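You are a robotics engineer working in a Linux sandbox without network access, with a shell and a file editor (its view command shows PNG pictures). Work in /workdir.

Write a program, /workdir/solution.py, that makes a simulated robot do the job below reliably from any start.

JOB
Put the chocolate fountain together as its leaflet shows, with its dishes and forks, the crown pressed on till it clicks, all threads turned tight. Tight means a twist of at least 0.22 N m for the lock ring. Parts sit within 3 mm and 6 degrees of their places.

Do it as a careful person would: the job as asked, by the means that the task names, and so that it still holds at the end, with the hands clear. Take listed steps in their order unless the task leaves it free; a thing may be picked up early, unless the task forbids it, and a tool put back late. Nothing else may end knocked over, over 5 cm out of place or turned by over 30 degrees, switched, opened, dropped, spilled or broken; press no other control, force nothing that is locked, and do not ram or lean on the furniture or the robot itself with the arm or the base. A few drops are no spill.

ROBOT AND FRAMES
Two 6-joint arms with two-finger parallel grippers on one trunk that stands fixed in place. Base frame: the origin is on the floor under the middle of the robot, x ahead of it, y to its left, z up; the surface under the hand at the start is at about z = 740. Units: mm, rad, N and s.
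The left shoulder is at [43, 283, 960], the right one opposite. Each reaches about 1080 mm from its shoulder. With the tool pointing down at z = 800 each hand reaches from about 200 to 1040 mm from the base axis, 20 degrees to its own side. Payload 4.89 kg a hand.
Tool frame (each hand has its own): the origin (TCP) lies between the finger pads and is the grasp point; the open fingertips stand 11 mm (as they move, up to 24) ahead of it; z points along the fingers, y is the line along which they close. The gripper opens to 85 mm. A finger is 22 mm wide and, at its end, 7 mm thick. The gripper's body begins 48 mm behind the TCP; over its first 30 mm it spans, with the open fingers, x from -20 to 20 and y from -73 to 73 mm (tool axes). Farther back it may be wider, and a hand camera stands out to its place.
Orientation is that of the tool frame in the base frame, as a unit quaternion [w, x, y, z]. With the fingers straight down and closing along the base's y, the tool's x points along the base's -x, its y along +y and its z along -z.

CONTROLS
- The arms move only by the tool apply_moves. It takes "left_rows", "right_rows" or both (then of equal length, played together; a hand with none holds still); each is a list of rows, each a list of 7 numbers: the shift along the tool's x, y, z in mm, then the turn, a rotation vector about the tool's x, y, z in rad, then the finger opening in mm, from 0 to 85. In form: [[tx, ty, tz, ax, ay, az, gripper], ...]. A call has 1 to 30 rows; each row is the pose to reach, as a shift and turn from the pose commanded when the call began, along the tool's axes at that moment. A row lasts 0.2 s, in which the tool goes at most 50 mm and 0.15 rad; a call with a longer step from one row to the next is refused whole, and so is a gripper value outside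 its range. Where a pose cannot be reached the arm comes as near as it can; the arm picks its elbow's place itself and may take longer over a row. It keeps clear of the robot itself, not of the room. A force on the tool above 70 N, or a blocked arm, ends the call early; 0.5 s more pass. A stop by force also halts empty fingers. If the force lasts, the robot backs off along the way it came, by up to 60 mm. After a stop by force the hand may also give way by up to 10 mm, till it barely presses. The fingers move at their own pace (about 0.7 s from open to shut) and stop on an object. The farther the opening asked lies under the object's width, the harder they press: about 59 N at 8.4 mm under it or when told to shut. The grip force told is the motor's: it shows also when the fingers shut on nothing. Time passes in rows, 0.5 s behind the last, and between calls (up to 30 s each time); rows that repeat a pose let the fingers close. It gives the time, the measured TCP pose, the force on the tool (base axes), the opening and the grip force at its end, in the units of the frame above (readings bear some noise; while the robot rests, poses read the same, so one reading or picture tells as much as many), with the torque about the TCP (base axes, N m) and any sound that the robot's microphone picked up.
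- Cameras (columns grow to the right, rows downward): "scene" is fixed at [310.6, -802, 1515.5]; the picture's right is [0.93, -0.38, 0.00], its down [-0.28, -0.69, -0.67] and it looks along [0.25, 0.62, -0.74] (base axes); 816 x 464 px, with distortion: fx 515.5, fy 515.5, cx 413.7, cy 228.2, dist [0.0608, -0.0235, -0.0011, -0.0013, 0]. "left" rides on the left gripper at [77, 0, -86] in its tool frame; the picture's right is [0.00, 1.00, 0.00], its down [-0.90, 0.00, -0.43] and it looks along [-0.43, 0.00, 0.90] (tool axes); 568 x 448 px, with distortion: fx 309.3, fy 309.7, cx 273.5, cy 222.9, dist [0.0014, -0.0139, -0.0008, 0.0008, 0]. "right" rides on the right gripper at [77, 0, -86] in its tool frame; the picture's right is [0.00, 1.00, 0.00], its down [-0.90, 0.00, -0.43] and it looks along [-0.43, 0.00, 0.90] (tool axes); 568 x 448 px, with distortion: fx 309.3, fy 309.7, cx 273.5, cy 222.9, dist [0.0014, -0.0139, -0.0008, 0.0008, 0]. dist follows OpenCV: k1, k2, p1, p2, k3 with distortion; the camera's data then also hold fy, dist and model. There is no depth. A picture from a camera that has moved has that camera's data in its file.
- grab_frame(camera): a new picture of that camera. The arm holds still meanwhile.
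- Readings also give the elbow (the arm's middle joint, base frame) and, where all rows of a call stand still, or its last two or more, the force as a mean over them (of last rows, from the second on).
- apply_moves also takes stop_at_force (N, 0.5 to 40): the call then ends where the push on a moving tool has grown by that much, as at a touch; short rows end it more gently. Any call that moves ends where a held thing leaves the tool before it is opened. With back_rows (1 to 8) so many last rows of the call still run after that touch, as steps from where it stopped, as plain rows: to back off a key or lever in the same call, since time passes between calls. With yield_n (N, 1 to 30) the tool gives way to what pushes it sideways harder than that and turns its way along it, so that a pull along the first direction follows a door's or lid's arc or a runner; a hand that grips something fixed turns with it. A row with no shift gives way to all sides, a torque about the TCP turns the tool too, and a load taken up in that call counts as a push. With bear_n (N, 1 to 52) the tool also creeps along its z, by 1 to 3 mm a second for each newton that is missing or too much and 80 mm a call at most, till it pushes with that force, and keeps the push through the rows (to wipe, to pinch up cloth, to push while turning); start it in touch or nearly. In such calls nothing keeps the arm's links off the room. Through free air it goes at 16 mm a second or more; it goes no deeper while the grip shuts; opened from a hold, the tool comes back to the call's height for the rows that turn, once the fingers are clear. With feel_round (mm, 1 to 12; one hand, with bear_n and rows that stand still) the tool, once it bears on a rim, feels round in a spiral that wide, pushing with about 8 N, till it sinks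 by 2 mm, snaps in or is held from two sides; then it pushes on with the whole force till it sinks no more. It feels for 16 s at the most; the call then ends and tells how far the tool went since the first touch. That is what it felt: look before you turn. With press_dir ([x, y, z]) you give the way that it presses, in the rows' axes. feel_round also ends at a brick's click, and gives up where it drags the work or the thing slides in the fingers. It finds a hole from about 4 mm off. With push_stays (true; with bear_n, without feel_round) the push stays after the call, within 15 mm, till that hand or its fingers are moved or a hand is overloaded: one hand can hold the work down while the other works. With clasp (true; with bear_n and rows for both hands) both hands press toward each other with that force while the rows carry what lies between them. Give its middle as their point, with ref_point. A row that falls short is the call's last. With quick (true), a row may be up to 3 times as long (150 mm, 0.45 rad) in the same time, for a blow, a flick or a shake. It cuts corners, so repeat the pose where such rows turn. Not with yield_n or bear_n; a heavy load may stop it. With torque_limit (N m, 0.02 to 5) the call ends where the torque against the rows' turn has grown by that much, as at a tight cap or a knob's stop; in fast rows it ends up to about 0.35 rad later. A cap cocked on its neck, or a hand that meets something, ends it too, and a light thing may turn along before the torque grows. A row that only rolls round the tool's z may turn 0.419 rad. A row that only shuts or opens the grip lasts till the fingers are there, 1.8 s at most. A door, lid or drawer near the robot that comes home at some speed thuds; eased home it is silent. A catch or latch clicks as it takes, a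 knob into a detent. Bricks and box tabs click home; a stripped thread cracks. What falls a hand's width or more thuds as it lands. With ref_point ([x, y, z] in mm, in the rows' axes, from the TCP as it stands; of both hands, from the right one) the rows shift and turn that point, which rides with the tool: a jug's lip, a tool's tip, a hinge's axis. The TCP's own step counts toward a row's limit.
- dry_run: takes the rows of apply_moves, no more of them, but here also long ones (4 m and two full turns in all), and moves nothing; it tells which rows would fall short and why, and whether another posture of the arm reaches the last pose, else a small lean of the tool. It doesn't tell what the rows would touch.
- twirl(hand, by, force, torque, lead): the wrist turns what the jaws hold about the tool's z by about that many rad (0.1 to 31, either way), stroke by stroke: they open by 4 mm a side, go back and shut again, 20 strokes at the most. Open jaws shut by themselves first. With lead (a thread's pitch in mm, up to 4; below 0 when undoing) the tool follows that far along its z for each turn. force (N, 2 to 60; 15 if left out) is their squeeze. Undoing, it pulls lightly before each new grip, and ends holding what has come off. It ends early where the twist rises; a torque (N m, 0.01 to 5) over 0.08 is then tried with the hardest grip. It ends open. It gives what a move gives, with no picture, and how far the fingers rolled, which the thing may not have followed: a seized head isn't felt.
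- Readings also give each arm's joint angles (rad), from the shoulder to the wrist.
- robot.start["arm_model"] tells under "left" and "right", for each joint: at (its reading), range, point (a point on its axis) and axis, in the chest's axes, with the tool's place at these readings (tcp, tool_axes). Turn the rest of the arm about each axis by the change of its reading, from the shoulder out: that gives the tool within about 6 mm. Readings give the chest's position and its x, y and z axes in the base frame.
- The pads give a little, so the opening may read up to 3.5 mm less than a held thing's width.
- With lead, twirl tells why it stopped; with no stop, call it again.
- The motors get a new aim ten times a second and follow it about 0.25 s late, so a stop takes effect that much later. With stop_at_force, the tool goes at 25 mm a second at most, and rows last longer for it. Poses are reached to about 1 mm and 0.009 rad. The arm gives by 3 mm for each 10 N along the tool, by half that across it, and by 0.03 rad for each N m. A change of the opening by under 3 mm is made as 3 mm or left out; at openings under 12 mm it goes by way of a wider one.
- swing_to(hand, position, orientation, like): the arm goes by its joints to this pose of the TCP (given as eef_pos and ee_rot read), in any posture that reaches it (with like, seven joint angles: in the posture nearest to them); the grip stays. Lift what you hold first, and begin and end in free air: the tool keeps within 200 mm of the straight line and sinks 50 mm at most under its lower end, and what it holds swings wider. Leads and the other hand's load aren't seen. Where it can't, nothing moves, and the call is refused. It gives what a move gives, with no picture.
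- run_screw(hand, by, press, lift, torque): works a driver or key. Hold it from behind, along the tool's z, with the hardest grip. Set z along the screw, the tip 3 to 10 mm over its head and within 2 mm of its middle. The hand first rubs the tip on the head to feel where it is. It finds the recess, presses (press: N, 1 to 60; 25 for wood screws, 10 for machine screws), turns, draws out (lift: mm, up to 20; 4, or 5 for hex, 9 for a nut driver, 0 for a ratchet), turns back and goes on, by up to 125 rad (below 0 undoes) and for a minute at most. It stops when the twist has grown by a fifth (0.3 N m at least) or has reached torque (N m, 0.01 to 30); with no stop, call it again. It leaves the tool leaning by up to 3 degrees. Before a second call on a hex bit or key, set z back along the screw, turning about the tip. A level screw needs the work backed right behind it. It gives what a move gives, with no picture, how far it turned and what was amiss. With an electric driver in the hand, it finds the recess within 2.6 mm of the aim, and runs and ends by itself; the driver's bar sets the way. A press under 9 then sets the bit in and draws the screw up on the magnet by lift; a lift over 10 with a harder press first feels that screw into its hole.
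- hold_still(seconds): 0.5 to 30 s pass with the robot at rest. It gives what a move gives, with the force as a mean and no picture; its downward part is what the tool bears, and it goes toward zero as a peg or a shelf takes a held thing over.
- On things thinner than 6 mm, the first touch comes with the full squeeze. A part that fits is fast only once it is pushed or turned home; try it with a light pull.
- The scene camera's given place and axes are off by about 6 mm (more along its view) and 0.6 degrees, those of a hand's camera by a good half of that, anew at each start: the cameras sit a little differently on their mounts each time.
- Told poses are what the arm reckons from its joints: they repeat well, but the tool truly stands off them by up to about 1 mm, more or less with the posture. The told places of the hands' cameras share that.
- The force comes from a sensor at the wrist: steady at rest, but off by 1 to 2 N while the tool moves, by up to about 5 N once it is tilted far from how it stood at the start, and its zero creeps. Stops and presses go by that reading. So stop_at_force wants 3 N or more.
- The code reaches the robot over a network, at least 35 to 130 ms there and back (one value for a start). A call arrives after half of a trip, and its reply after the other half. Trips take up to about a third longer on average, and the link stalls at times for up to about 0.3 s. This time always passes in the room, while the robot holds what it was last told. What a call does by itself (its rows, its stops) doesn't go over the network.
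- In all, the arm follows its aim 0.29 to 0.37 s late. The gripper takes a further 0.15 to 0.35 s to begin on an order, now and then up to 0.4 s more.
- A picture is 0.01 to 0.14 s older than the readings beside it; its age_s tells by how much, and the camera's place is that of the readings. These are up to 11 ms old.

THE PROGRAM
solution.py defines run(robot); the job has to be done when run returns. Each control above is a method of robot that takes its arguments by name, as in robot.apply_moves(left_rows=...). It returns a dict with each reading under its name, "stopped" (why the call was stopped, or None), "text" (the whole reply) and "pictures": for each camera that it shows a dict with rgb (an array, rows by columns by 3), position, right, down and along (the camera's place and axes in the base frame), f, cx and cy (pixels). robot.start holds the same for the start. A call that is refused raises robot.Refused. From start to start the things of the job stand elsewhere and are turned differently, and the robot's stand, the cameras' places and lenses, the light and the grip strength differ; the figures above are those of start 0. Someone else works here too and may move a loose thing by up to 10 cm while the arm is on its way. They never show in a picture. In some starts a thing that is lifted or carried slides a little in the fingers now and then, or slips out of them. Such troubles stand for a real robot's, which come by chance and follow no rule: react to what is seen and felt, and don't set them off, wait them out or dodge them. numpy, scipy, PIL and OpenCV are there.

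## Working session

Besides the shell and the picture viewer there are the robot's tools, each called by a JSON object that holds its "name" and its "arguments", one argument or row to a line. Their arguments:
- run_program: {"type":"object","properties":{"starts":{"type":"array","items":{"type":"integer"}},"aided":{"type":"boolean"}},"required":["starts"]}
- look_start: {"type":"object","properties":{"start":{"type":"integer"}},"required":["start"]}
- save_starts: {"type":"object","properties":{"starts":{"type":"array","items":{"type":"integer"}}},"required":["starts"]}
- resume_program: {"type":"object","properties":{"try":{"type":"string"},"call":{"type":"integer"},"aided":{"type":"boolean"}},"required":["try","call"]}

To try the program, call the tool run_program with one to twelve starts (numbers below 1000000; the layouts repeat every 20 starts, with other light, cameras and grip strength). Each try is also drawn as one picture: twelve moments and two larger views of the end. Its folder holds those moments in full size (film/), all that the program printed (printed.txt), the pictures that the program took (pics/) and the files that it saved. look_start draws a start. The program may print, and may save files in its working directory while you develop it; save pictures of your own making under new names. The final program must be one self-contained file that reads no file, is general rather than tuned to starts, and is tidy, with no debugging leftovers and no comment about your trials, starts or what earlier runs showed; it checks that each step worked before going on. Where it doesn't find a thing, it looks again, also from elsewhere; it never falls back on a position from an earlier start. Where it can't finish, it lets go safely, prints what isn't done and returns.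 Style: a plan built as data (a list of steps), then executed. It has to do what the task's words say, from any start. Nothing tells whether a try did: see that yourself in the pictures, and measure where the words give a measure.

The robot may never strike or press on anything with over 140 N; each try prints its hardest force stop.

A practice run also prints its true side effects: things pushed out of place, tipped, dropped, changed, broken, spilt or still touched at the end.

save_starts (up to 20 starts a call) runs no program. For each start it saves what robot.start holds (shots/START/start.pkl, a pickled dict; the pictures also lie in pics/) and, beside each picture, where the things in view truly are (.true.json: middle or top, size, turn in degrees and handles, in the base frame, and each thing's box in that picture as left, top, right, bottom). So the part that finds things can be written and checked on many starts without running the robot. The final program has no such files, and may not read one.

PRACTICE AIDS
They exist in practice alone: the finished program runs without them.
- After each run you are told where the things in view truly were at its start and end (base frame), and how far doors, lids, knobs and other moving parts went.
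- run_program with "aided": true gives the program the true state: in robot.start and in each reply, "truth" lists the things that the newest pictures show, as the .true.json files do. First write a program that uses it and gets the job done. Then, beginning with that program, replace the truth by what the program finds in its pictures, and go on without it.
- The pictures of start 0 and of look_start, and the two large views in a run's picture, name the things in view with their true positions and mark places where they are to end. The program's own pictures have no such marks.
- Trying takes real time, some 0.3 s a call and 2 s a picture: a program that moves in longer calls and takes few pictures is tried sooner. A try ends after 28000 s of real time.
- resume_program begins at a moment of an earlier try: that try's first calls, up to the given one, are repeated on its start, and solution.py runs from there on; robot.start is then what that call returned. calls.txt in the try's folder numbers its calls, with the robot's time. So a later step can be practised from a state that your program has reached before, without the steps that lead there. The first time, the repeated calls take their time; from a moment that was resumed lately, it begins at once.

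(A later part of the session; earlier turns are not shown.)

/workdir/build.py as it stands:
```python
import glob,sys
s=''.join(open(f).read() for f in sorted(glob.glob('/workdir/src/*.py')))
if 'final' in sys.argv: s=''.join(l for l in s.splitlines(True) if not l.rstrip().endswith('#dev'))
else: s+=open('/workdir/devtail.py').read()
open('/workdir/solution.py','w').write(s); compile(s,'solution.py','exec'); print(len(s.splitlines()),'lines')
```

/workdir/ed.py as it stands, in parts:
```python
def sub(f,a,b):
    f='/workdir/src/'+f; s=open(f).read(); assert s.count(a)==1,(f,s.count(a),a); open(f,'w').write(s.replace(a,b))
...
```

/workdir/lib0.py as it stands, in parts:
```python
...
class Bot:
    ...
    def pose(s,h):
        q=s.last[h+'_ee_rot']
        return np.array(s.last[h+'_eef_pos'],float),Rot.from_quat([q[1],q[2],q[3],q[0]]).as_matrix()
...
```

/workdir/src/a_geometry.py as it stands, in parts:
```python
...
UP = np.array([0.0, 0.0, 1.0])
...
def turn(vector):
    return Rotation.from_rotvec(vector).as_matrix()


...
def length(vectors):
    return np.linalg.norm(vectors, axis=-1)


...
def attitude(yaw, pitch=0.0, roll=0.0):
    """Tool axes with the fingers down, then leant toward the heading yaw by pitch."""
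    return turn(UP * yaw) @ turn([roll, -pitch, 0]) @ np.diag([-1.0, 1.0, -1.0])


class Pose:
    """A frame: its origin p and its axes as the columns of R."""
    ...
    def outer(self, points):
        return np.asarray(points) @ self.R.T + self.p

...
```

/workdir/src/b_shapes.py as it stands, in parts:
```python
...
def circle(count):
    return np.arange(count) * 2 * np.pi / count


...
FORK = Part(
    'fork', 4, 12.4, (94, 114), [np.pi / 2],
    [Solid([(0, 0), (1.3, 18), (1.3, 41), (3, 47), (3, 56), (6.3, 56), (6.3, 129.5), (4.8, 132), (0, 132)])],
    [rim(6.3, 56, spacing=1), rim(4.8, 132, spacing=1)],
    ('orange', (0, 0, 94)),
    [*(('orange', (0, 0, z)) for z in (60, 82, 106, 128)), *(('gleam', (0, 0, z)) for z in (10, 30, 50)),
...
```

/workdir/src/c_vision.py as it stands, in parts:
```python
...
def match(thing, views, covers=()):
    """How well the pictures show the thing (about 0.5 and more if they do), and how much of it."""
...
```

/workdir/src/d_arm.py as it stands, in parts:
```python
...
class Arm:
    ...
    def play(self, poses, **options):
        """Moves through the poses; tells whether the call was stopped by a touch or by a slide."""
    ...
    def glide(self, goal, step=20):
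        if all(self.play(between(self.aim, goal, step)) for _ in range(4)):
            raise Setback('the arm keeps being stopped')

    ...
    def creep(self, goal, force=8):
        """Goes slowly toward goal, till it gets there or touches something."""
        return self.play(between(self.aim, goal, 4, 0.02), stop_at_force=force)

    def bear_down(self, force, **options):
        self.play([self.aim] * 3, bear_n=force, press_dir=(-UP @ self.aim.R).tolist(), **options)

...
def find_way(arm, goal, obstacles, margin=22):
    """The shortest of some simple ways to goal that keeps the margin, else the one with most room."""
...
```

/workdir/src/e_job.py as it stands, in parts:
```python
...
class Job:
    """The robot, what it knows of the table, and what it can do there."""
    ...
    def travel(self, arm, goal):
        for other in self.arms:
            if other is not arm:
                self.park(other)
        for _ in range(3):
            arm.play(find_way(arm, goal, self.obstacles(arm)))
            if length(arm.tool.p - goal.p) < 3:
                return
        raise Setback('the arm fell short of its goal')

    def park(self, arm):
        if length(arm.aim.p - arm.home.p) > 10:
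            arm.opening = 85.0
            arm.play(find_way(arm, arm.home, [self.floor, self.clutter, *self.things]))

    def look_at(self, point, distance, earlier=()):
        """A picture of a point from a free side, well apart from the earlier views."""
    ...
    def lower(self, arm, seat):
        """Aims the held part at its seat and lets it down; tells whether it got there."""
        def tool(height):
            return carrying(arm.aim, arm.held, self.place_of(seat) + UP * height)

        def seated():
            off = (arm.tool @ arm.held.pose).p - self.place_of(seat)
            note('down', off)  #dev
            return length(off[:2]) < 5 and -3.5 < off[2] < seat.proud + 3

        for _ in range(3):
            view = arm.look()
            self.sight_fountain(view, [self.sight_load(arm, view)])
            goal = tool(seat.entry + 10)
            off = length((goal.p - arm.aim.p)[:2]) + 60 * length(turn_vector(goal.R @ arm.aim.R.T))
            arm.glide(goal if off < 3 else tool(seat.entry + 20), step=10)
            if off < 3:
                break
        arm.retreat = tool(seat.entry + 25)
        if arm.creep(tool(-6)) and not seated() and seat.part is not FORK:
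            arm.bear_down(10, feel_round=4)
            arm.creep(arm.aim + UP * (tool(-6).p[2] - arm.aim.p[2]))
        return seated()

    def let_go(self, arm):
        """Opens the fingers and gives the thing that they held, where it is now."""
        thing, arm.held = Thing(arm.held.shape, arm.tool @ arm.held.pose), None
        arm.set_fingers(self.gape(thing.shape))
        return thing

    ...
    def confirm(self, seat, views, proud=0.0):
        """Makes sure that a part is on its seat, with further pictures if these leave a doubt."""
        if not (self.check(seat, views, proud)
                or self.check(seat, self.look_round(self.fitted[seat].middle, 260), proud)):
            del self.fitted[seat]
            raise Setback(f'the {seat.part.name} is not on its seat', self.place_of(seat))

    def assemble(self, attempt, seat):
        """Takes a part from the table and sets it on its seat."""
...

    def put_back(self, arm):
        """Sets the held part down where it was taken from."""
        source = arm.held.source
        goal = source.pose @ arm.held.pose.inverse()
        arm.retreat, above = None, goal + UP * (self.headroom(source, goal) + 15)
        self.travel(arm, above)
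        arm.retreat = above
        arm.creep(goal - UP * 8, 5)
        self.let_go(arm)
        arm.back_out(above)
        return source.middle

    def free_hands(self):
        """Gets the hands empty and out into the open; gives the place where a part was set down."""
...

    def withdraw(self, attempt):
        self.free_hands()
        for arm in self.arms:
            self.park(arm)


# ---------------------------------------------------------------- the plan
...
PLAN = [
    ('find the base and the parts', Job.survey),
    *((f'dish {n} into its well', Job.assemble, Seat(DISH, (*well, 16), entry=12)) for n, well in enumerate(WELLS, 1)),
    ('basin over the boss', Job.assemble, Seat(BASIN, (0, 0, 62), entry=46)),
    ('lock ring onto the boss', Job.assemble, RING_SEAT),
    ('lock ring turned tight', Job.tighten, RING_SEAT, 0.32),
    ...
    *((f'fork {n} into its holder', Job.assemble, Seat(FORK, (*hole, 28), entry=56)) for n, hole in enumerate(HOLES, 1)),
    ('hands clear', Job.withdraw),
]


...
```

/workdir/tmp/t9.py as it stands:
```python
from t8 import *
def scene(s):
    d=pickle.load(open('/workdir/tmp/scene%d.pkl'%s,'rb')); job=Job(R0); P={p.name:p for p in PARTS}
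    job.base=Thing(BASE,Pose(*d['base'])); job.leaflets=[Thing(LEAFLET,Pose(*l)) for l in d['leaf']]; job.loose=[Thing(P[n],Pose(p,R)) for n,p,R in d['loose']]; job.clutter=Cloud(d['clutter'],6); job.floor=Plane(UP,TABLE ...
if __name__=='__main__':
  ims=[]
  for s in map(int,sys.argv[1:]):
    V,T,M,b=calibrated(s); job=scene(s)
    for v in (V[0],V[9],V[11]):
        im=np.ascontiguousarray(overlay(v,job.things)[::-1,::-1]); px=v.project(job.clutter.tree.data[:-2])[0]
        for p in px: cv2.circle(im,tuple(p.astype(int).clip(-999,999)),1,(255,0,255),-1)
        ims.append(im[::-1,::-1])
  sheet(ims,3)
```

```bash
cd /workdir; ls runs/017_start227 | head -20; ls runs/017_start227/film; sed -n 195,270p runs/017_start227/notes.txt | cut -c1-260; cat runs/017_start227/printed.txt | tail -40
```

```text
calls.txt
film
film.png
log.pkl
notes.txt
ov021_sight.jpg
ov022_sight.jpg
ov023_load.jpg
ov024_check.jpg
ov025_sight.jpg
ov026_sight.jpg
ov027_load.jpg
ov028_check.jpg
ov029_sight.jpg
ov030_sight.jpg
ov031_load.jpg
ov032_check.jpg
ov033_sight.jpg
ov034_sight.jpg
ov035_load.jpg
00_0s.png
01_25s.png
02_44s.png
03_99s.png
04_128s.png
05_163s.png
06_197s.png
07_317s.png
08_395s.png
09_492s.png
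10_577s.png
11_717s.png
    load [0.55, 0.57, 0.51, 0.58, 0.53] moved [-0.3 -0.5  2.1] [ 0.3 -0.  -0.3] | err [ 0.8  1.  -1. ] tilt 0 0.4 #77
    fountain 0.52 0.16 [ 0.3 -2.5 -0. ] 0.6
    load [0.58, 0.56, 0.48, 0.5, 0.57] moved [ 0.4  0.2 -0.4] [-0.1 -0.   0.1] | err [ 0.1  0.8 -0.7] tilt 0 0.4 #78
    fountain 0.49 0.16 [-0.2  0.1 -0. ] 0.0
    said t=611 [ 780.5 -143.5  882.4] w 12.4 F [2.3, 0.2, 3.1] ['stopped in row 18 (right hand): the force on the tool changed by as much as was asked; ']
    down [ 1.4  0.7 -0.6]
    down [ 1.4  0.7 -0.6]
    check fork 0.52 0.75 [ 2.3  1.4 -1.2] 0.6 | err [ 0.4  0.5 -1.2] tilt 0 0.6 #79
done: fork 3 into its holder
    choice 0.37 right [ 791.  -249.9  746.3] [-1.6 -0.8 -0. ]
    sight fork 0.4 [ 0.8 -0.2 -0. ] [(0.4, array([ 0.8, -0.2,  0. ]))] | err [ 0.7 -1.   0.3] tilt 90 90.0 #80
    sight fork 0.39 [ 0.2  0.5 -0. ] [(0.28, array([1.3, 0.8, 0. ]))] | err [ 1.  -0.5  0.3] tilt 90 90.0 #81
    grip 12.4 [-0.1 -1.2  0.4]
    load [0.49, 0.49, 0.5, 0.43, 0.47] moved [-0.7 -0.3  2.9] [ 0.1 -0.  -0.1] | err [ 0.5 -0.1 -1.2] tilt 2 0.3 #82
    fountain 0.57 0.21 [-0.1  0.1 -0. ] -0.2
    load [0.55, 0.53, 0.45, 0.53, 0.45] moved [ 0.1 -0.1 -0.1] [ 0.1 -0.  -0.1] | err [ 0.   0.6 -1.1] tilt 2 0.4 #83
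    fountain 0.55 0.22 [ 0.   0.1 -0. ] 0.1
    said t=646 [ 736.5 -142.2  892.6] w 12.4 F [2.4, -0.1, 0.3] ['stopped in row 18 (right hand): the force on the tool changed by as much as was asked; ']
    down [1.  1.  8.6]
    down [1.  1.  8.6]
    load [0.54, 0.53, 0.52, 0.45, 0.4] moved [1.2 0.1 1.1] [-0.  0.  0.] | err [ 0.2 -0.  -0.9] tilt 2 0.2 #84
    fountain 0.58 0.21 [ 0.3  0.5 -0. ] -0.1
    said t=657 [ 736.1 -142.   894.1] w 12.4 F [1.6, 0.1, 0.8] ['stopped in row 18 (right hand): the force on the tool changed by as much as was asked; ']
    down [1.2 0.7 8.6]
    down [1.2 0.7 8.6]
  the fork does not go onto its seat
    said t=671 [ 789.8 -302.   766.7] w 12.4 F [0.2, -2.1, 0.9] ['stopped in row 16 (right hand): the force on the tool changed by as much as was asked; ']
    found fork 0.3 [ 791.4 -252.   746.3] 1.57 | err [-0.6 -1.   0.3] tilt 90 90.0
    choice 0.37 right [ 791.4 -252.   746.3] [-1.6 -0.8 -0. ]
    sight fork 0.38 [ 0.7  0.2 -0. ] [(0.39, array([ 0.6, -0. , -0. ]))] | err [ 0.1 -0.9  0.3] tilt 90 90.0 #87
    sight fork 0.38 [ 0.2  0.7 -0. ] [(0.38, array([ 0.2,  0.6, -0. ]))] | err [ 0.3 -0.2  0.3] tilt 90 90.0 #88
    grip 12.4 [ 0.4 -0.6  0.1]
    load [0.52, 0.49, 0.41, 0.48, 0.5] moved [ 0.2 -0.8  1.1] [ 0.2 -0.  -0.2] | err [-0.1 -0.1 -0.5] tilt 1 0.4 #89
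    fountain 0.59 0.21 [-0.2 -0.2 -0. ] -0.0
    said t=710 [ 737.4 -141.3  882.5] w 12.4 F [0.8, -0.6, 3.0] ['stopped in row 19 (right hand): the force on the tool changed by as much as was asked; ']
    down [ 1.   0.  -0.3]
    down [ 1.   0.  -0.3]
    check fork 0.45 0.75 [ 1.5  1.2 -0.7] 0.5 | err [ 0.2  0.2 -0.7] tilt 0 0.5 #90
done: fork 4 into its holder
done: hands clear
  the fork does not go onto its seat
```

```bash
cd /workdir; for d in runs/017*; do echo $d; grep -E "check fork|check crown" $d/notes.txt | cut -c1-200; done
```

```text
runs/017_start213
    check crown 0.55 0.94 [-1.1 -0.2  2.5] 0.1 | err [-0.6 -0.6  0.4] tilt 0 0.1 #59
    check fork 0.61 0.75 [ 0.2  0.1 -0.8] 0.2 | err [ 0.  -0.6 -0.8] tilt 0 0.2 #64
    check fork 0.57 0.74 [ 0.2  0.6 -0.6] 0.5 | err [ 0.1 -0.  -0.6] tilt 0 0.5 #68
    check fork 0.56 0.74 [ 0.4 -0.4 -0.5] 0.5 | err [ 0.8 -0.3 -0.5] tilt 0 0.5 #72
    check fork 0.61 0.75 [-0.2  0.1 -0.6] 0.3 | err [ 0.2 -0.7 -0.6] tilt 0 0.3 #76
runs/017_start214
    check crown 0.58 0.95 [ 0.1 -0.2  1.8] 0.1 | err [-1.   1.2 -0.3] tilt 0 0.1 #59
    check fork 0.47 0.74 [ 1.  -0.9 -0.4] 0.6 | err [ 0.4  0.5 -0.4] tilt 0 0.6 #64
    check fork 0.55 0.75 [ 1.7 -0.9 -0.6] 0.5 | err [ 0.1  1.4 -0.6] tilt 0 0.5 #68
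    check fork 0.54 0.64 [ 0.8 -0.1 -0.5] 0.2 | err [ 1.3  1.4 -0.5] tilt 0 0.2 #72
    check fork 0.5 0.75 [ 1.4  0.8 -0.5] 0.4 | err [ 0.5  2.4 -0.5] tilt 0 0.4 #76
runs/017_start215
    check crown 0.58 0.95 [-0.1 -1.   2.1] 0.4 | err [ 0.2 -0.9  0. ] tilt 0 0.4 #61
    check fork 0.59 0.74 [-0.2  0.5 -0.3] 0.2 | err [ 0.1  0.6 -0.3] tilt 0 0.2 #66
    check fork 0.56 0.75 [ 0.   0.8 -0.4] 0.3 | err [ 0.8  0.9 -0.4] tilt 0 0.3 #70
    check fork 0.52 0.74 [0.7 0.4 0.2] 0.4 | err [ 1.9 -0.3  0.2] tilt 0 0.4 #74
    check fork 0.59 0.74 [-0.1  0.6 -0. ] 0.2 | err [-0.3 -0.1 -0. ] tilt 0 0.2 #78
runs/017_start216
    check crown 0.54 0.95 [-0.1  0.6  2.7] 0.2 | err [-0.2  0.2  0.6] tilt 0 0.2 #59
    check fork 0.57 0.74 [ 0.4 -1.8 -0.6] 0.5 | err [ 0.6 -0.6 -0.6] tilt 0 0.5 #68
    check fork 0.55 0.7 [-0.2 -2.  -0.6] 0.6 | err [ 0.6 -0.8 -0.6] tilt 0 0.6 #72
    check fork 0.5 0.74 [ 0.8  0.1 -0.3] 0.3 | err [ 0.6  0.1 -0.3] tilt 0 0.3 #76
    check fork 0.51 0.7 [ 1.1  0.7 -0.5] 0.4 | err [ 0.7  0.6 -0.5] tilt 0 0.4 #80
runs/017_start217
    check crown 0.57 0.95 [-0.3  0.3  2.8] 0.2 | err [-1.1  0.5  0.7] tilt 0 0.2 #59
    check fork 0.59 0.74 [ 0.6 -1.3 -0.4] 0.5 | err [-0.1 -0.5 -0.4] tilt 0 0.5 #64
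    check fork 0.56 0.74 [ 0.2 -1.  -0.6] 0.2 | err [ 0.3 -0.1 -0.6] tilt 0 0.2 #68
    check fork 0.53 0.74 [ 0.9  0.3 -0.5] 0.3 | err [-0.2 -0.6 -0.5] tilt 0 0.3 #72
    check fork 0.5 0.75 [ 0.4 -0.2 -0.3] 0.1 | err [-0.6 -0.4 -0.3] tilt 0 0.1 #76
runs/017_start219
    check crown 0.6 0.95 [-0.6  0.   2.8] 0.2 | err [-1.1  0.7  0.7] tilt 0 0.2 #59
    check fork 0.53 0.74 [ 1.5 -1.1 -0.2] 0.6 | err [ 0.3  0.3 -0.3] tilt 0 0.6 #64
    check fork 0.56 0.75 [ 1.5 -0.7 -0.1] 0.8 | err [-0.   1.  -0.1] tilt 0 0.8 #68
    check fork 0.5 0.74 [ 0.8  0.8 -0.6] 0.5 | err [ 0.1  1.3 -0.6] tilt 0 0.5 #72
    check fork 0.46 0.74 [ 0.3  0.5 -0.3] 0.3 | err [-0.1  0.5 -0.3] tilt 0 0.3 #76
runs/017_start221
    check crown 0.57 0.95 [-0.3  0.2  2.9] 0.1 | err [-0.8  0.2  0.8] tilt 0 0.1 #62
    check fork 0.48 0.75 [ 1.3  0.7 -1.1] 0.4 | err [-0.2  0.1 -1.1] tilt 0 0.4 #67
    check fork 0.49 0.74 [-0.1 -1.1 -0.5] 0.4 | err [ 0.2 -0.4 -0.5] tilt 0 0.4 #71
    check fork 0.43 0.75 [ 1.5  1.5 -0.3] 0.6 | err [-0.7 -0.2 -0.3] tilt 0 0.6 #76
    check fork 0.51 0.75 [ 1.5 -0.  -1.1] 0.5 | err [ 0.2 -0.5 -1.1] tilt 0 0.5 #80
runs/017_start222
    check crown 0.58 0.95 [-0.   1.1  2.6] 0.3 | err [-0.9  0.4  0.5] tilt 0 0.3 #59
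    check fork 0.51 0.74 [ 1.   1.2 -1. ] 0.5 | err [-0.8  0.9 -1. ] tilt 0 0.5 #64
    check fork 0.48 0.74 [ 0.1 -1.3 -0.5] 0.5 | err [-0.6  0.2 -0.5] tilt 0 0.5 #68
    check fork 0.61 0.74 [ 1.1 -0.2 -0.9] 0.4 | err [-1.2  0.4 -0.9] tilt 0 0.4 #72
    check fork 0.55 0.74 [ 1.  -0.9 -0.5] 0.6 | err [-0.7  0.1 -0.5] tilt 0 0.6 #76
runs/017_start223
    check crown 0.56 0.95 [-0.6  0.   3. ] 0.3 | err [-0.7  0.8  0.9] tilt 0 0.3 #59
    check fork 0.49 0.74 [0.7 0.2 0.2] 0.6 | err [0.6 0.2 0.1] tilt 0 0.6 #64
    check fork 0.56 0.74 [ 0.4  0.2 -0.3] 0.3 | err [ 0.8  0.9 -0.3] tilt 0 0.3 #68
    check fork 0.52 0.73 [ 0.4 -1.  -0.1] 0.5 | err [ 0.3 -0.2 -0.1] tilt 0 0.5 #72
    check fork 0.61 0.74 [ 0.2  0.4 -0.6] 0.3 | err [-0.4  0.3 -0.6] tilt 0 0.3 #76
runs/017_start227
    check crown 0.59 0.95 [-1.1  0.4  2.1] 0.3 | err [-0.8 -0.3 -0. ] tilt 0 0.3 #65
    check fork 0.53 0.75 [ 2.  -0.4 -0.9] 0.7 | err [ 1.4  0.2 -1. ] tilt 0 0.7 #70
    check fork 0.51 0.75 [ 1.9 -1.2 -0.1] 0.9 | err [-0.4  0.  -0.1] tilt 0 0.9 #74
    check fork 0.52 0.75 [ 2.3  1.4 -1.2] 0.6 | err [ 0.4  0.5 -1.2] tilt 0 0.6 #79
    check fork 0.45 0.75 [ 1.5  1.2 -0.7] 0.5 | err [ 0.2  0.2 -0.7] tilt 0 0.5 #90
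```

View /workdir/runs/017_start227/film.png

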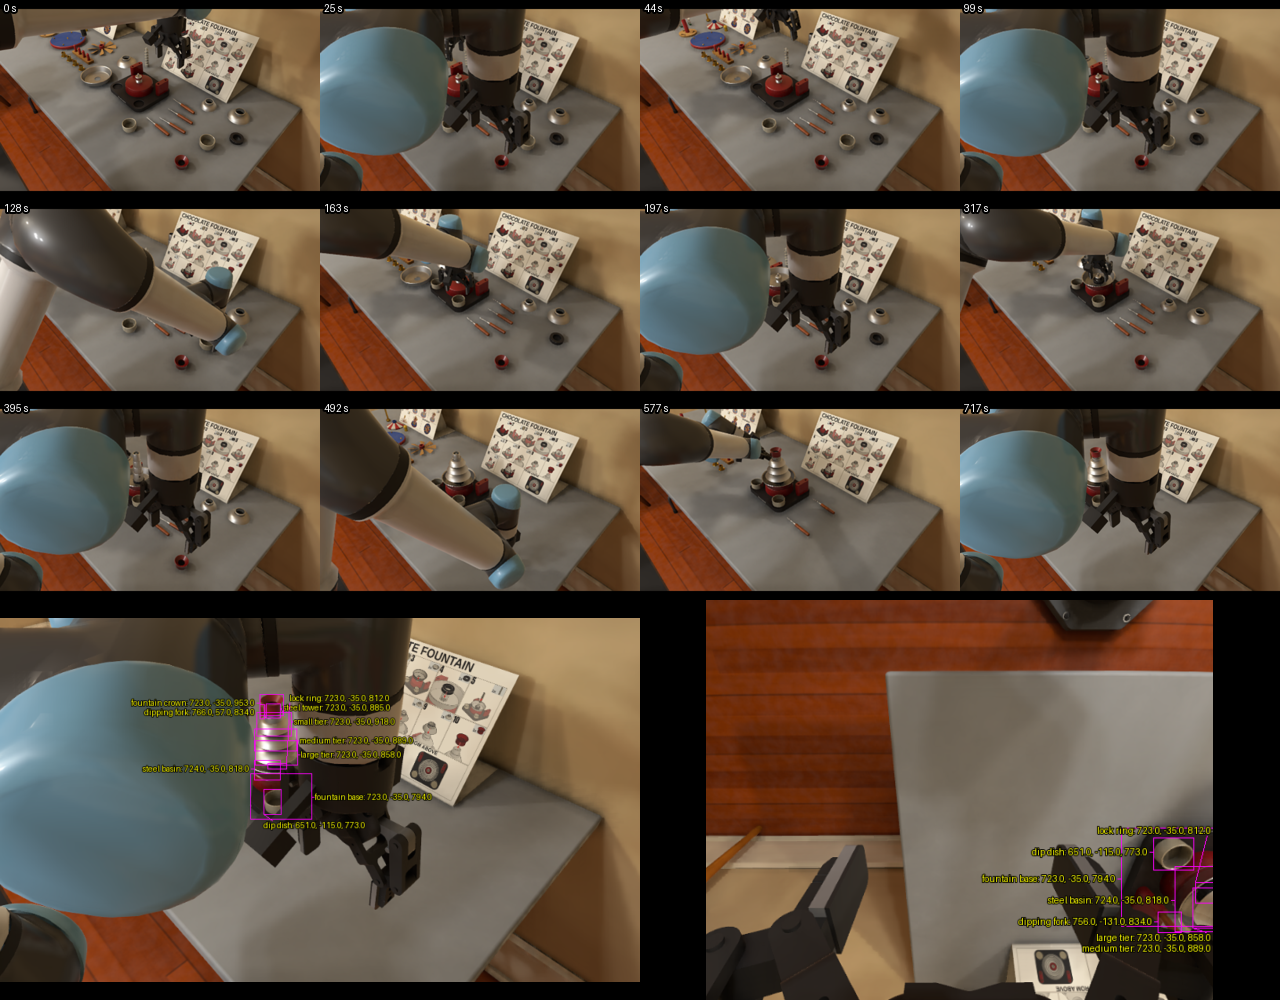

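View /workdir/runs/017_start227/ov083_load.jpg

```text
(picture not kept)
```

```bash
cd /workdir; for f in $(grep -l "slipped out" runs/*/notes.txt runs/*/printed.txt 2>/dev/null); do echo == $f; grep -n -B4 -A6 "slipped out" $f | cut -c1-230; done | head -120
```

```text
== runs/017_start216/notes.txt
166-    sight fork 0.4 [ 1.1  0.  -0. ] [(0.4, array([1.1, 0. , 0. ]))] | err [ 0.1 -1.4  0.3] tilt 90 90.0 #61
167-    sight fork 0.37 [ 0.2 -0.1 -0. ] [(0.24, array([ 1. , -0.1,  0. ]))] | err [ 0.3 -1.5  0.3] tilt 90 90.0 #62
168-    grip 12.2 [ 0.4  0.1 -0.5]
169-    said t=498 [696.1 -97.5 961.7] w 2.4 F [-0.4, -0.1, 0.2] ['heard: thud', 'stopped in row 15 (right hand): the held thing left the tool; the commanded pose is now the measured one']
170:  the fork slipped out of the fingers
171-    found fork 0.38 [ 774.4 -248.4  746.3] 1.57 | err [-0.6 -1.4  0.3] tilt 90 90.0
172-    choice 0.35 right [ 576.4 -283.6  746.3] [-1.5 -0.8  0. ]
173-    sight fork 0.38 [ 1.  -2.4  0. ] [(0.38, array([ 1. , -2.4,  0. ]))] | err [ 0.4 -1.   0.3] tilt 90 90.0 #65
174-    sight fork 0.36 [ 0.1  0.7 -0. ] [(0.36, array([0.1, 0.7, 0. ]))] | err [ 0.5 -0.3  0.3] tilt 90 90.0 #66
175-    grip 12.2 [ 0.  -1.   0.2]
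176-    load [0.63, 0.61, 0.49, 0.6, 0.59] moved [-0.1  0.7  0.8] [-0.  0.  0.] | err [ 0.6 -0.8 -0.7] tilt 0 0.2 #67
== runs/014_start202/printed.txt
142-    sight crown [(0.33, array([ 0.1,  0. , -0. ]))] #57
143-    sight crown [(0.33, array([-0.8,  1.5,  0. ]))] #58
144-    grip 47.2 [ 0.5 -1.8 -0.1]
145-    said t=452 [ 718.2 -450.2  878.3] w 38.9 F [-0.1, -0.8, 1.1] ['stopped in row 5 (right hand): the held thing left the tool; the commanded pose is now the measured one']
146:  the crown slipped out of the fingers
147-    found crown 0.44 [ 759.1 -472.6  752.5] 0.0 | err [ 0.1 -0.6  0.5] tilt 0 0.0
148-    choice 0.02 right [ 759.1 -472.6  752.5] [-0.3 -0.   0. ]
149-    sight crown [(0.3, array([-0.4,  0.2,  0. ]))] #61
150-    sight crown [(0.31, array([-0.1,  0.4,  0. ]))] #62
151-    grip 46.4 [ 0.4 -0.6 -0.1]
152-    load [0.45, 0.41, 0.39, 0.41, 0.38] moved [-0.3  0.3 -0.6] [ 0.1 -1.1  0. ] | err [-0.6  0.4  0.4] tilt 0 1.0 #63
== runs/015_start206/printed.txt
127-    sight medium tier [(0.36, array([-0.6,  0.7,  0. ])), (0.07, array([ 21.2, -21.1,   0. ])), (0.04, array([-22.6,  30.1,   0. ]))] #49
128-    sight medium tier [(0.33, array([-0.1,  0.2, -0. ])), (0.08, array([ 30.1, -19.3,   0. ])), (0.04, array([-21.6,  28.1,   0. ]))] #50
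129-    grip 42.2 [-0.6  0.8  0.7]
130-    said t=405 [ 706.3 -265.8  918.1] w 33.3 F [0.0, -0.1, 0.6] ['stopped in row 5 (right hand): the held thing left the tool; the commanded pose is now the measured one']
131:  the medium tier slipped out of the fingers
132-    found medium tier 0.39 [ 737.4 -318.1  756. ] 0.0 | err [-0.6 -0.1 -0. ] tilt 0 0.0
133-    choice 1.66 right [ 737.4 -318.1  756. ] [-0.3  0.8 -0. ]
134-    sight medium tier [(0.31, array([-0.5,  0.9, -0. ]))] #53
135-    sight medium tier [(0.36, array([ 0.2,  0.1, -0. ]))] #54
136-    grip 41.6 [-0.5 -0.   0.2]
137-    load [0.54, 0.51, 0.52, 0.51, 0.51] moved [-0.5 -0.2  0.9] [ 0.   0.2 -0. ] | err [-0.8 -0.3 -0.5] tilt 0 0.2 #55
== runs/015_start210/printed.txt
230-    sight fork [(0.38, array([-0. , -0.1,  0. ])), (0.25, array([-15.8, -53.4,   0. ])), (0.13, array([ -0.5, -56. ,   0. ]))] #83
231-    sight fork [(0.37, array([ 0.3,  0.1, -0. ])), (0.2, array([-12.2, -54. ,   0. ])), (0.13, array([ -1.8, -55.3,   0. ]))] #84
232-    grip 12.5 [-0.4 -0.2 -0.2]
233-    said t=715 [ 384.1 -388.8  807.2] w 2.9 F [0.3, -0.9, -0.6] ['stopped in row 4 (right hand): the held thing left the tool; the commanded pose is now the measured one']
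234:  the fork slipped out of the fingers
235-    found fork 0.37 [ 391.9 -342.8  746.3] 1.57 | err [-0.1  0.2  0.3] tilt 90 90.0
236-    choice 0.93 right [ 391.9 -342.8  746.3] [-1.9 -0.8  0. ]
237-    sight fork [(0.36, array([ 0.2, -0.2,  0. ])), (0.25, array([-18. , -52.9,   0. ])), (0.14, array([ -2.6, -55.9,   0. ]))] #87
238-    sight fork [(0.3, array([ 0.5,  0.1, -0. ])), (0.26, array([-17.7, -52.5,   0. ])), (0.18, array([ -5.4, -16.5,   0. ]))] #88
239-    grip 12.5 [-0.7  0.4 -0.5]
240-    load [0.48, 0.48, 0.46, 0.39, 0.48] moved [0.  0.3 1.2] [ 0. -0. -0.] | err [-0.7  0.6  0. ] tilt 0 0.0 #89
== runs/017_start216/printed.txt
1:  the fork slipped out of the fingers
```

```bash
cd /workdir; grep -n -B3 -A2 "left the tool\|thud" runs/017_start216/calls.txt | cut -c1-250 | head -30; sed -n 1,5p runs/017_start216/calls.txt | cut -c1-250; wc -l runs/017_start216/calls.txt; cat tmp/t18.py; cat rep.py
```

```text
1 2.7 s apply_moves
2 4.5 s apply_moves
3 4.5 s grab_frame
4 7.0 s apply_moves
5 7.1 s grab_frame
266 runs/017_start216/calls.txt
import pickle,glob,sys,numpy as np
for d in sorted(sum((glob.glob('/workdir/runs/'+a) for a in sys.argv[1:]),[])):
    L=pickle.load(open(d+'/log.pkl','rb')); seen={}
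    for e in L:
        for t in e['truth'] or []:
            c=np.array(t['centre'])
            if c[2]>815 or (t['name']=='dip dish' and c[2]>765) or (t['name']=='lock ring' and c[2]>765): continue
            P=seen.setdefault(t['name'],[])
            if all(np.linalg.norm(c-p[0])>4 for p in P): P.append((c,e['n']))
    print(d[-12:],[(k,[(p[0][:2].tolist(),p[1]) for p in v]) for k,v in seen.items() if len(v)>{'dip dish':2,'dipping fork':4}.get(k,1) and 'candle' not in k and 'pyramid' not in k])
# replay helpers: views and states of an earlier run
from dev import *
import dev, pickle
KIND={p.name:p for p in PARTS}; KIND.update(base=BASE,leaflet=LEAFLET)
class Run:
    def __init__(s,d):
        s.d=glob.glob('/workdir/runs/*'+d)[-1] if not d.startswith('/') else d; s.log=pickle.load(open(s.d+'/log.pkl','rb'))
        s.files=[f for f in sorted(glob.glob(s.d+'/pics/*.png'),key=lambda f:int(os.path.basename(f).split('_')[0])) if '/000_' not in f]
    def view(s,n,late=True):
        e=s.log[n-1]; c=picture(s.files[n-1]); m=Mount(Pose(*e['tool']).inverse()@told_pose(c))
        m.pose=Pose(*([x for x in s.log if x['side']==e['side']][-1] if late else e)['mount']); v=View(c,e['width'],m); v.n=n; dev._D['truth']=e['truth']; return v
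    def things(s,n): return [Thing(KIND[k],Pose(p,R)) for k,p,R in s.log[n-1]['things']]
    def held(s,n):
        h=s.log[n-1]['held']; return h and Thing(KIND[h[0]],Pose(h[1],h[2]))
```

```bash
cd /workdir; sed -n 160,169p runs/017_start216/notes.txt | cut -c1-200; python3 tmp/t18.py '017*216' '015*210' '015*206' '014*202'; cat ed.py; grep -n "assemble\|Job\." tmp/t14.py | head
```

```text
    fountain 0.55 0.46 [-0.3  0.1  0. ] 0.1
    said t=476 [540.7 -75.7 990.7] w 34.0 F [-0.4, 0.1, 1.9] ['stopped in row 5 (right hand): the force on the tool changed by as much as was asked; ']
    said t=478 [540.8 -74.9 989.4] w 31.6 F [-4.8, -1.2, 23.5] ['heard: snap']
done: crown pressed till it clicks
    choice 0.42 right [ 630.1 -322.4  746.3] [-1.8 -0.8 -0. ]
    TOOLDIFF [-0.7 -0.9 -0.5]
    sight fork 0.4 [ 1.1  0.  -0. ] [(0.4, array([1.1, 0. , 0. ]))] | err [ 0.1 -1.4  0.3] tilt 90 90.0 #61
    sight fork 0.37 [ 0.2 -0.1 -0. ] [(0.24, array([ 1. , -0.1,  0. ]))] | err [ 0.3 -1.5  0.3] tilt 90 90.0 #62
    grip 12.2 [ 0.4  0.1 -0.5]
    said t=498 [696.1 -97.5 961.7] w 2.4 F [-0.4, -0.1, 0.2] ['heard: thud', 'stopped in row 15 (right hand): the held thing left the tool; the commanded pose is now the measured one']
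014_start202 [('dipping fork', [([494.0, -280.0], 1), ([571.0, -343.0], 1), ([629.0, -284.0], 1), ([683.0, -306.0], 1), ([831.0, -92.0], 71), ([661.0, -202.0], 84), ([599.0, -313.0], 84)]), ('fountain crown', [([736.0, -570.0], 1), ([759.0, -472.0], 59)])]
015_start206 [('medium tier', [([759.0, -378.0], 1), ([738.0, -318.0], 51)])]
015_start210 [('dipping fork', [([398.0, -343.0], 1), ([504.0, -389.0], 1), ([565.0, -365.0], 1), ([612.0, -308.0], 1), ([564.0, -371.0], 77), ([392.0, -343.0], 85)])]
017_start216 [('dipping fork', [([429.0, -309.0], 1), ([496.0, -304.0], 1), ([577.0, -285.0], 1), ([631.0, -321.0], 1), ([775.0, -247.0], 63)])]
def sub(f,a,b):
    f='/workdir/src/'+f; s=open(f).read(); assert s.count(a)==1,(f,s.count(a),a); open(f,'w').write(s.replace(a,b))
def between(f,a,z,b):
    "replace from a up to (not including) z"
    f='/workdir/src/'+f; s=open(f).read(); assert s.count(a)==1,(f,s.count(a),a); i=s.index(a); j=s.index(z,i+1) if z else len(s); open(f,'w').write(s[:i]+b+s[j:])
13:        if action is not Job.assemble: continue
```

```bash
cd /workdir; cp -r src tmp/src_017; python3 - <<'EOF'
from ed import *
f='e_job.py'
sub(f,'''    def park(self, arm):
        if length(arm.aim.p - arm.home.p) > 10:
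            arm.opening = 85.0
            arm.play(find_way(arm, arm.home, [self.floor, self.clutter, *self.things]))
''','''    def park(self, arm, goal):
        if length(arm.aim.p - goal.p) > 10:
            arm.opening = 85.0
            arm.play(find_way(arm, goal, [self.floor, self.clutter, *self.things]))
''')
sub(f,"                self.park(other)\n","                self.park(other, other.home)\n")
sub(f,'''    def withdraw(self, attempt):
        self.free_hands()
        for arm in self.arms:
            self.park(arm)
''','''    def withdraw(self, attempt):
        """Draws both hands back, to where they overlook the table."""
        self.free_hands()
        for arm in self.arms:
            self.park(arm, Pose([340, 330 * arm.sign, 1180], attitude(-0.7 * arm.sign, 0.25)))
''')
sub(f,'''    def put_back(self, arm):
''','''    def look_over(self, attempt, seats):
        """Looks at the fountain from both sides, and sets right what has left its seat."""
        for seat in seats:
            self.assemble(attempt, seat)
        views = []
        for side in (-1, 1):
            views.append(self.look_at(self.base.pose.outer([110 * side, 0, 100]), 300, views))
        for seat in seats:
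            if match(self.fitted[seat], views, self.fountain)[1] > 0.4:
                self.confirm(seat, views)

    def put_back(self, arm):
''')
sub(f,'''        if arm.creep(tool(-6)) and not seated() and seat.part is not FORK:
            arm.bear_down(10, feel_round=4)
            arm.creep(arm.aim + UP * (tool(-6).p[2] - arm.aim.p[2]))
        return seated()
''','''        if arm.creep(tool(-6)) and not seated() and seat.part is not FORK:
            arm.bear_down(10, feel_round=4)
            arm.creep(arm.aim + UP * (tool(-6).p[2] - arm.aim.p[2]))
        for angle in circle(4):
            if seat.part is FORK and not seated() and arm.tool.p[2] < tool(20).p[2]:
                aside = turn(UP * angle) @ [1.5, 0, 0]
                arm.glide(tool(arm.tool.p[2] - tool(0).p[2] + 4) + aside)
                arm.creep(tool(-6) + aside, 6)
        return seated()
''')
sub(f,'''    ('hands clear', Job.withdraw),
]
''',''']
PLAN += [
    ('all looked over', Job.look_over, [step[2] for step in PLAN if step[1] is Job.assemble]),
    ('hands clear', Job.withdraw),
]
''')
EOF
python3 build.py; sed -n 1,40p tmp/t14.py
```

```text
1685 lines
# offline planner test: kinematic fake robot
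from t9 import *
import dev
def fake_play(self,poses,**o):
    self.aim=self.tool=poses[-1]; self.width=self.opening if not self.held else self.held.shape.width; ST['rows']+=len(poses); return {'stopped':None,'text':'snap'}
Arm.play=fake_play
for s in map(int,sys.argv[1:]):
    job=scene(s); ST={'rows':0}; L=[]; dev.note=lambda *a,**k:L.append(a)
    if job.missing(AUGER):
        t=[t for t in survey(s)[1] if t['name']=='plastic auger'][0]; job.loose.append(Thing(AUGER,Pose([*t['centre'][:2],TABLE])))
    print('== layout',s,'base',job.base.pose.p,round(np.degrees(np.arctan2(job.base.pose.R[1,0],job.base.pose.R[0,0]))))
    for name,action,*args in PLAN[1:]:
        if action is not Job.assemble: continue
        seat=args[0]; t0=time.time(); L.clear()
        try:
            arm,thing,way,index=job.choose([t for t in job.loose if t.shape is seat.part],seat,job.arms)
            g=list(grips(thing))[way][1][index]; rise=UP*job.headroom(thing,g); arm.opening=job.gape(seat.part); arm.width=arm.opening
            job.travel(arm,g+rise); job.loose.remove(thing); arm.held=Thing(seat.part,g.inverse()@thing.pose,thing); arm.width=seat.part.width
            cost,tool=job.setting(arm,arm.aim,arm.held,seat); job.travel(arm,tool+UP*(seat.entry+25))
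            job.fitted[seat]=th=Thing(seat.part,tool@arm.held.pose); arm.held=None; arm.aim=arm.tool=tool+UP*max(seat.entry+25,job.headroom(th,tool))
            print('%-11s'%seat.part.name,L[0][1:3],thing.middle[:2].round(),np.degrees(L[0][4]).round(),'->',round(cost,2),np.degrees(attitude_angles(tool.R)).round(),[l[1:] for l in L if l[0]=='way'],'%.0fs'%(time.time()-t0),flush=True)
        except (Setback,Impasse) as e:
            print(seat.part.name,'FAIL',e,L); arm.held=None
```

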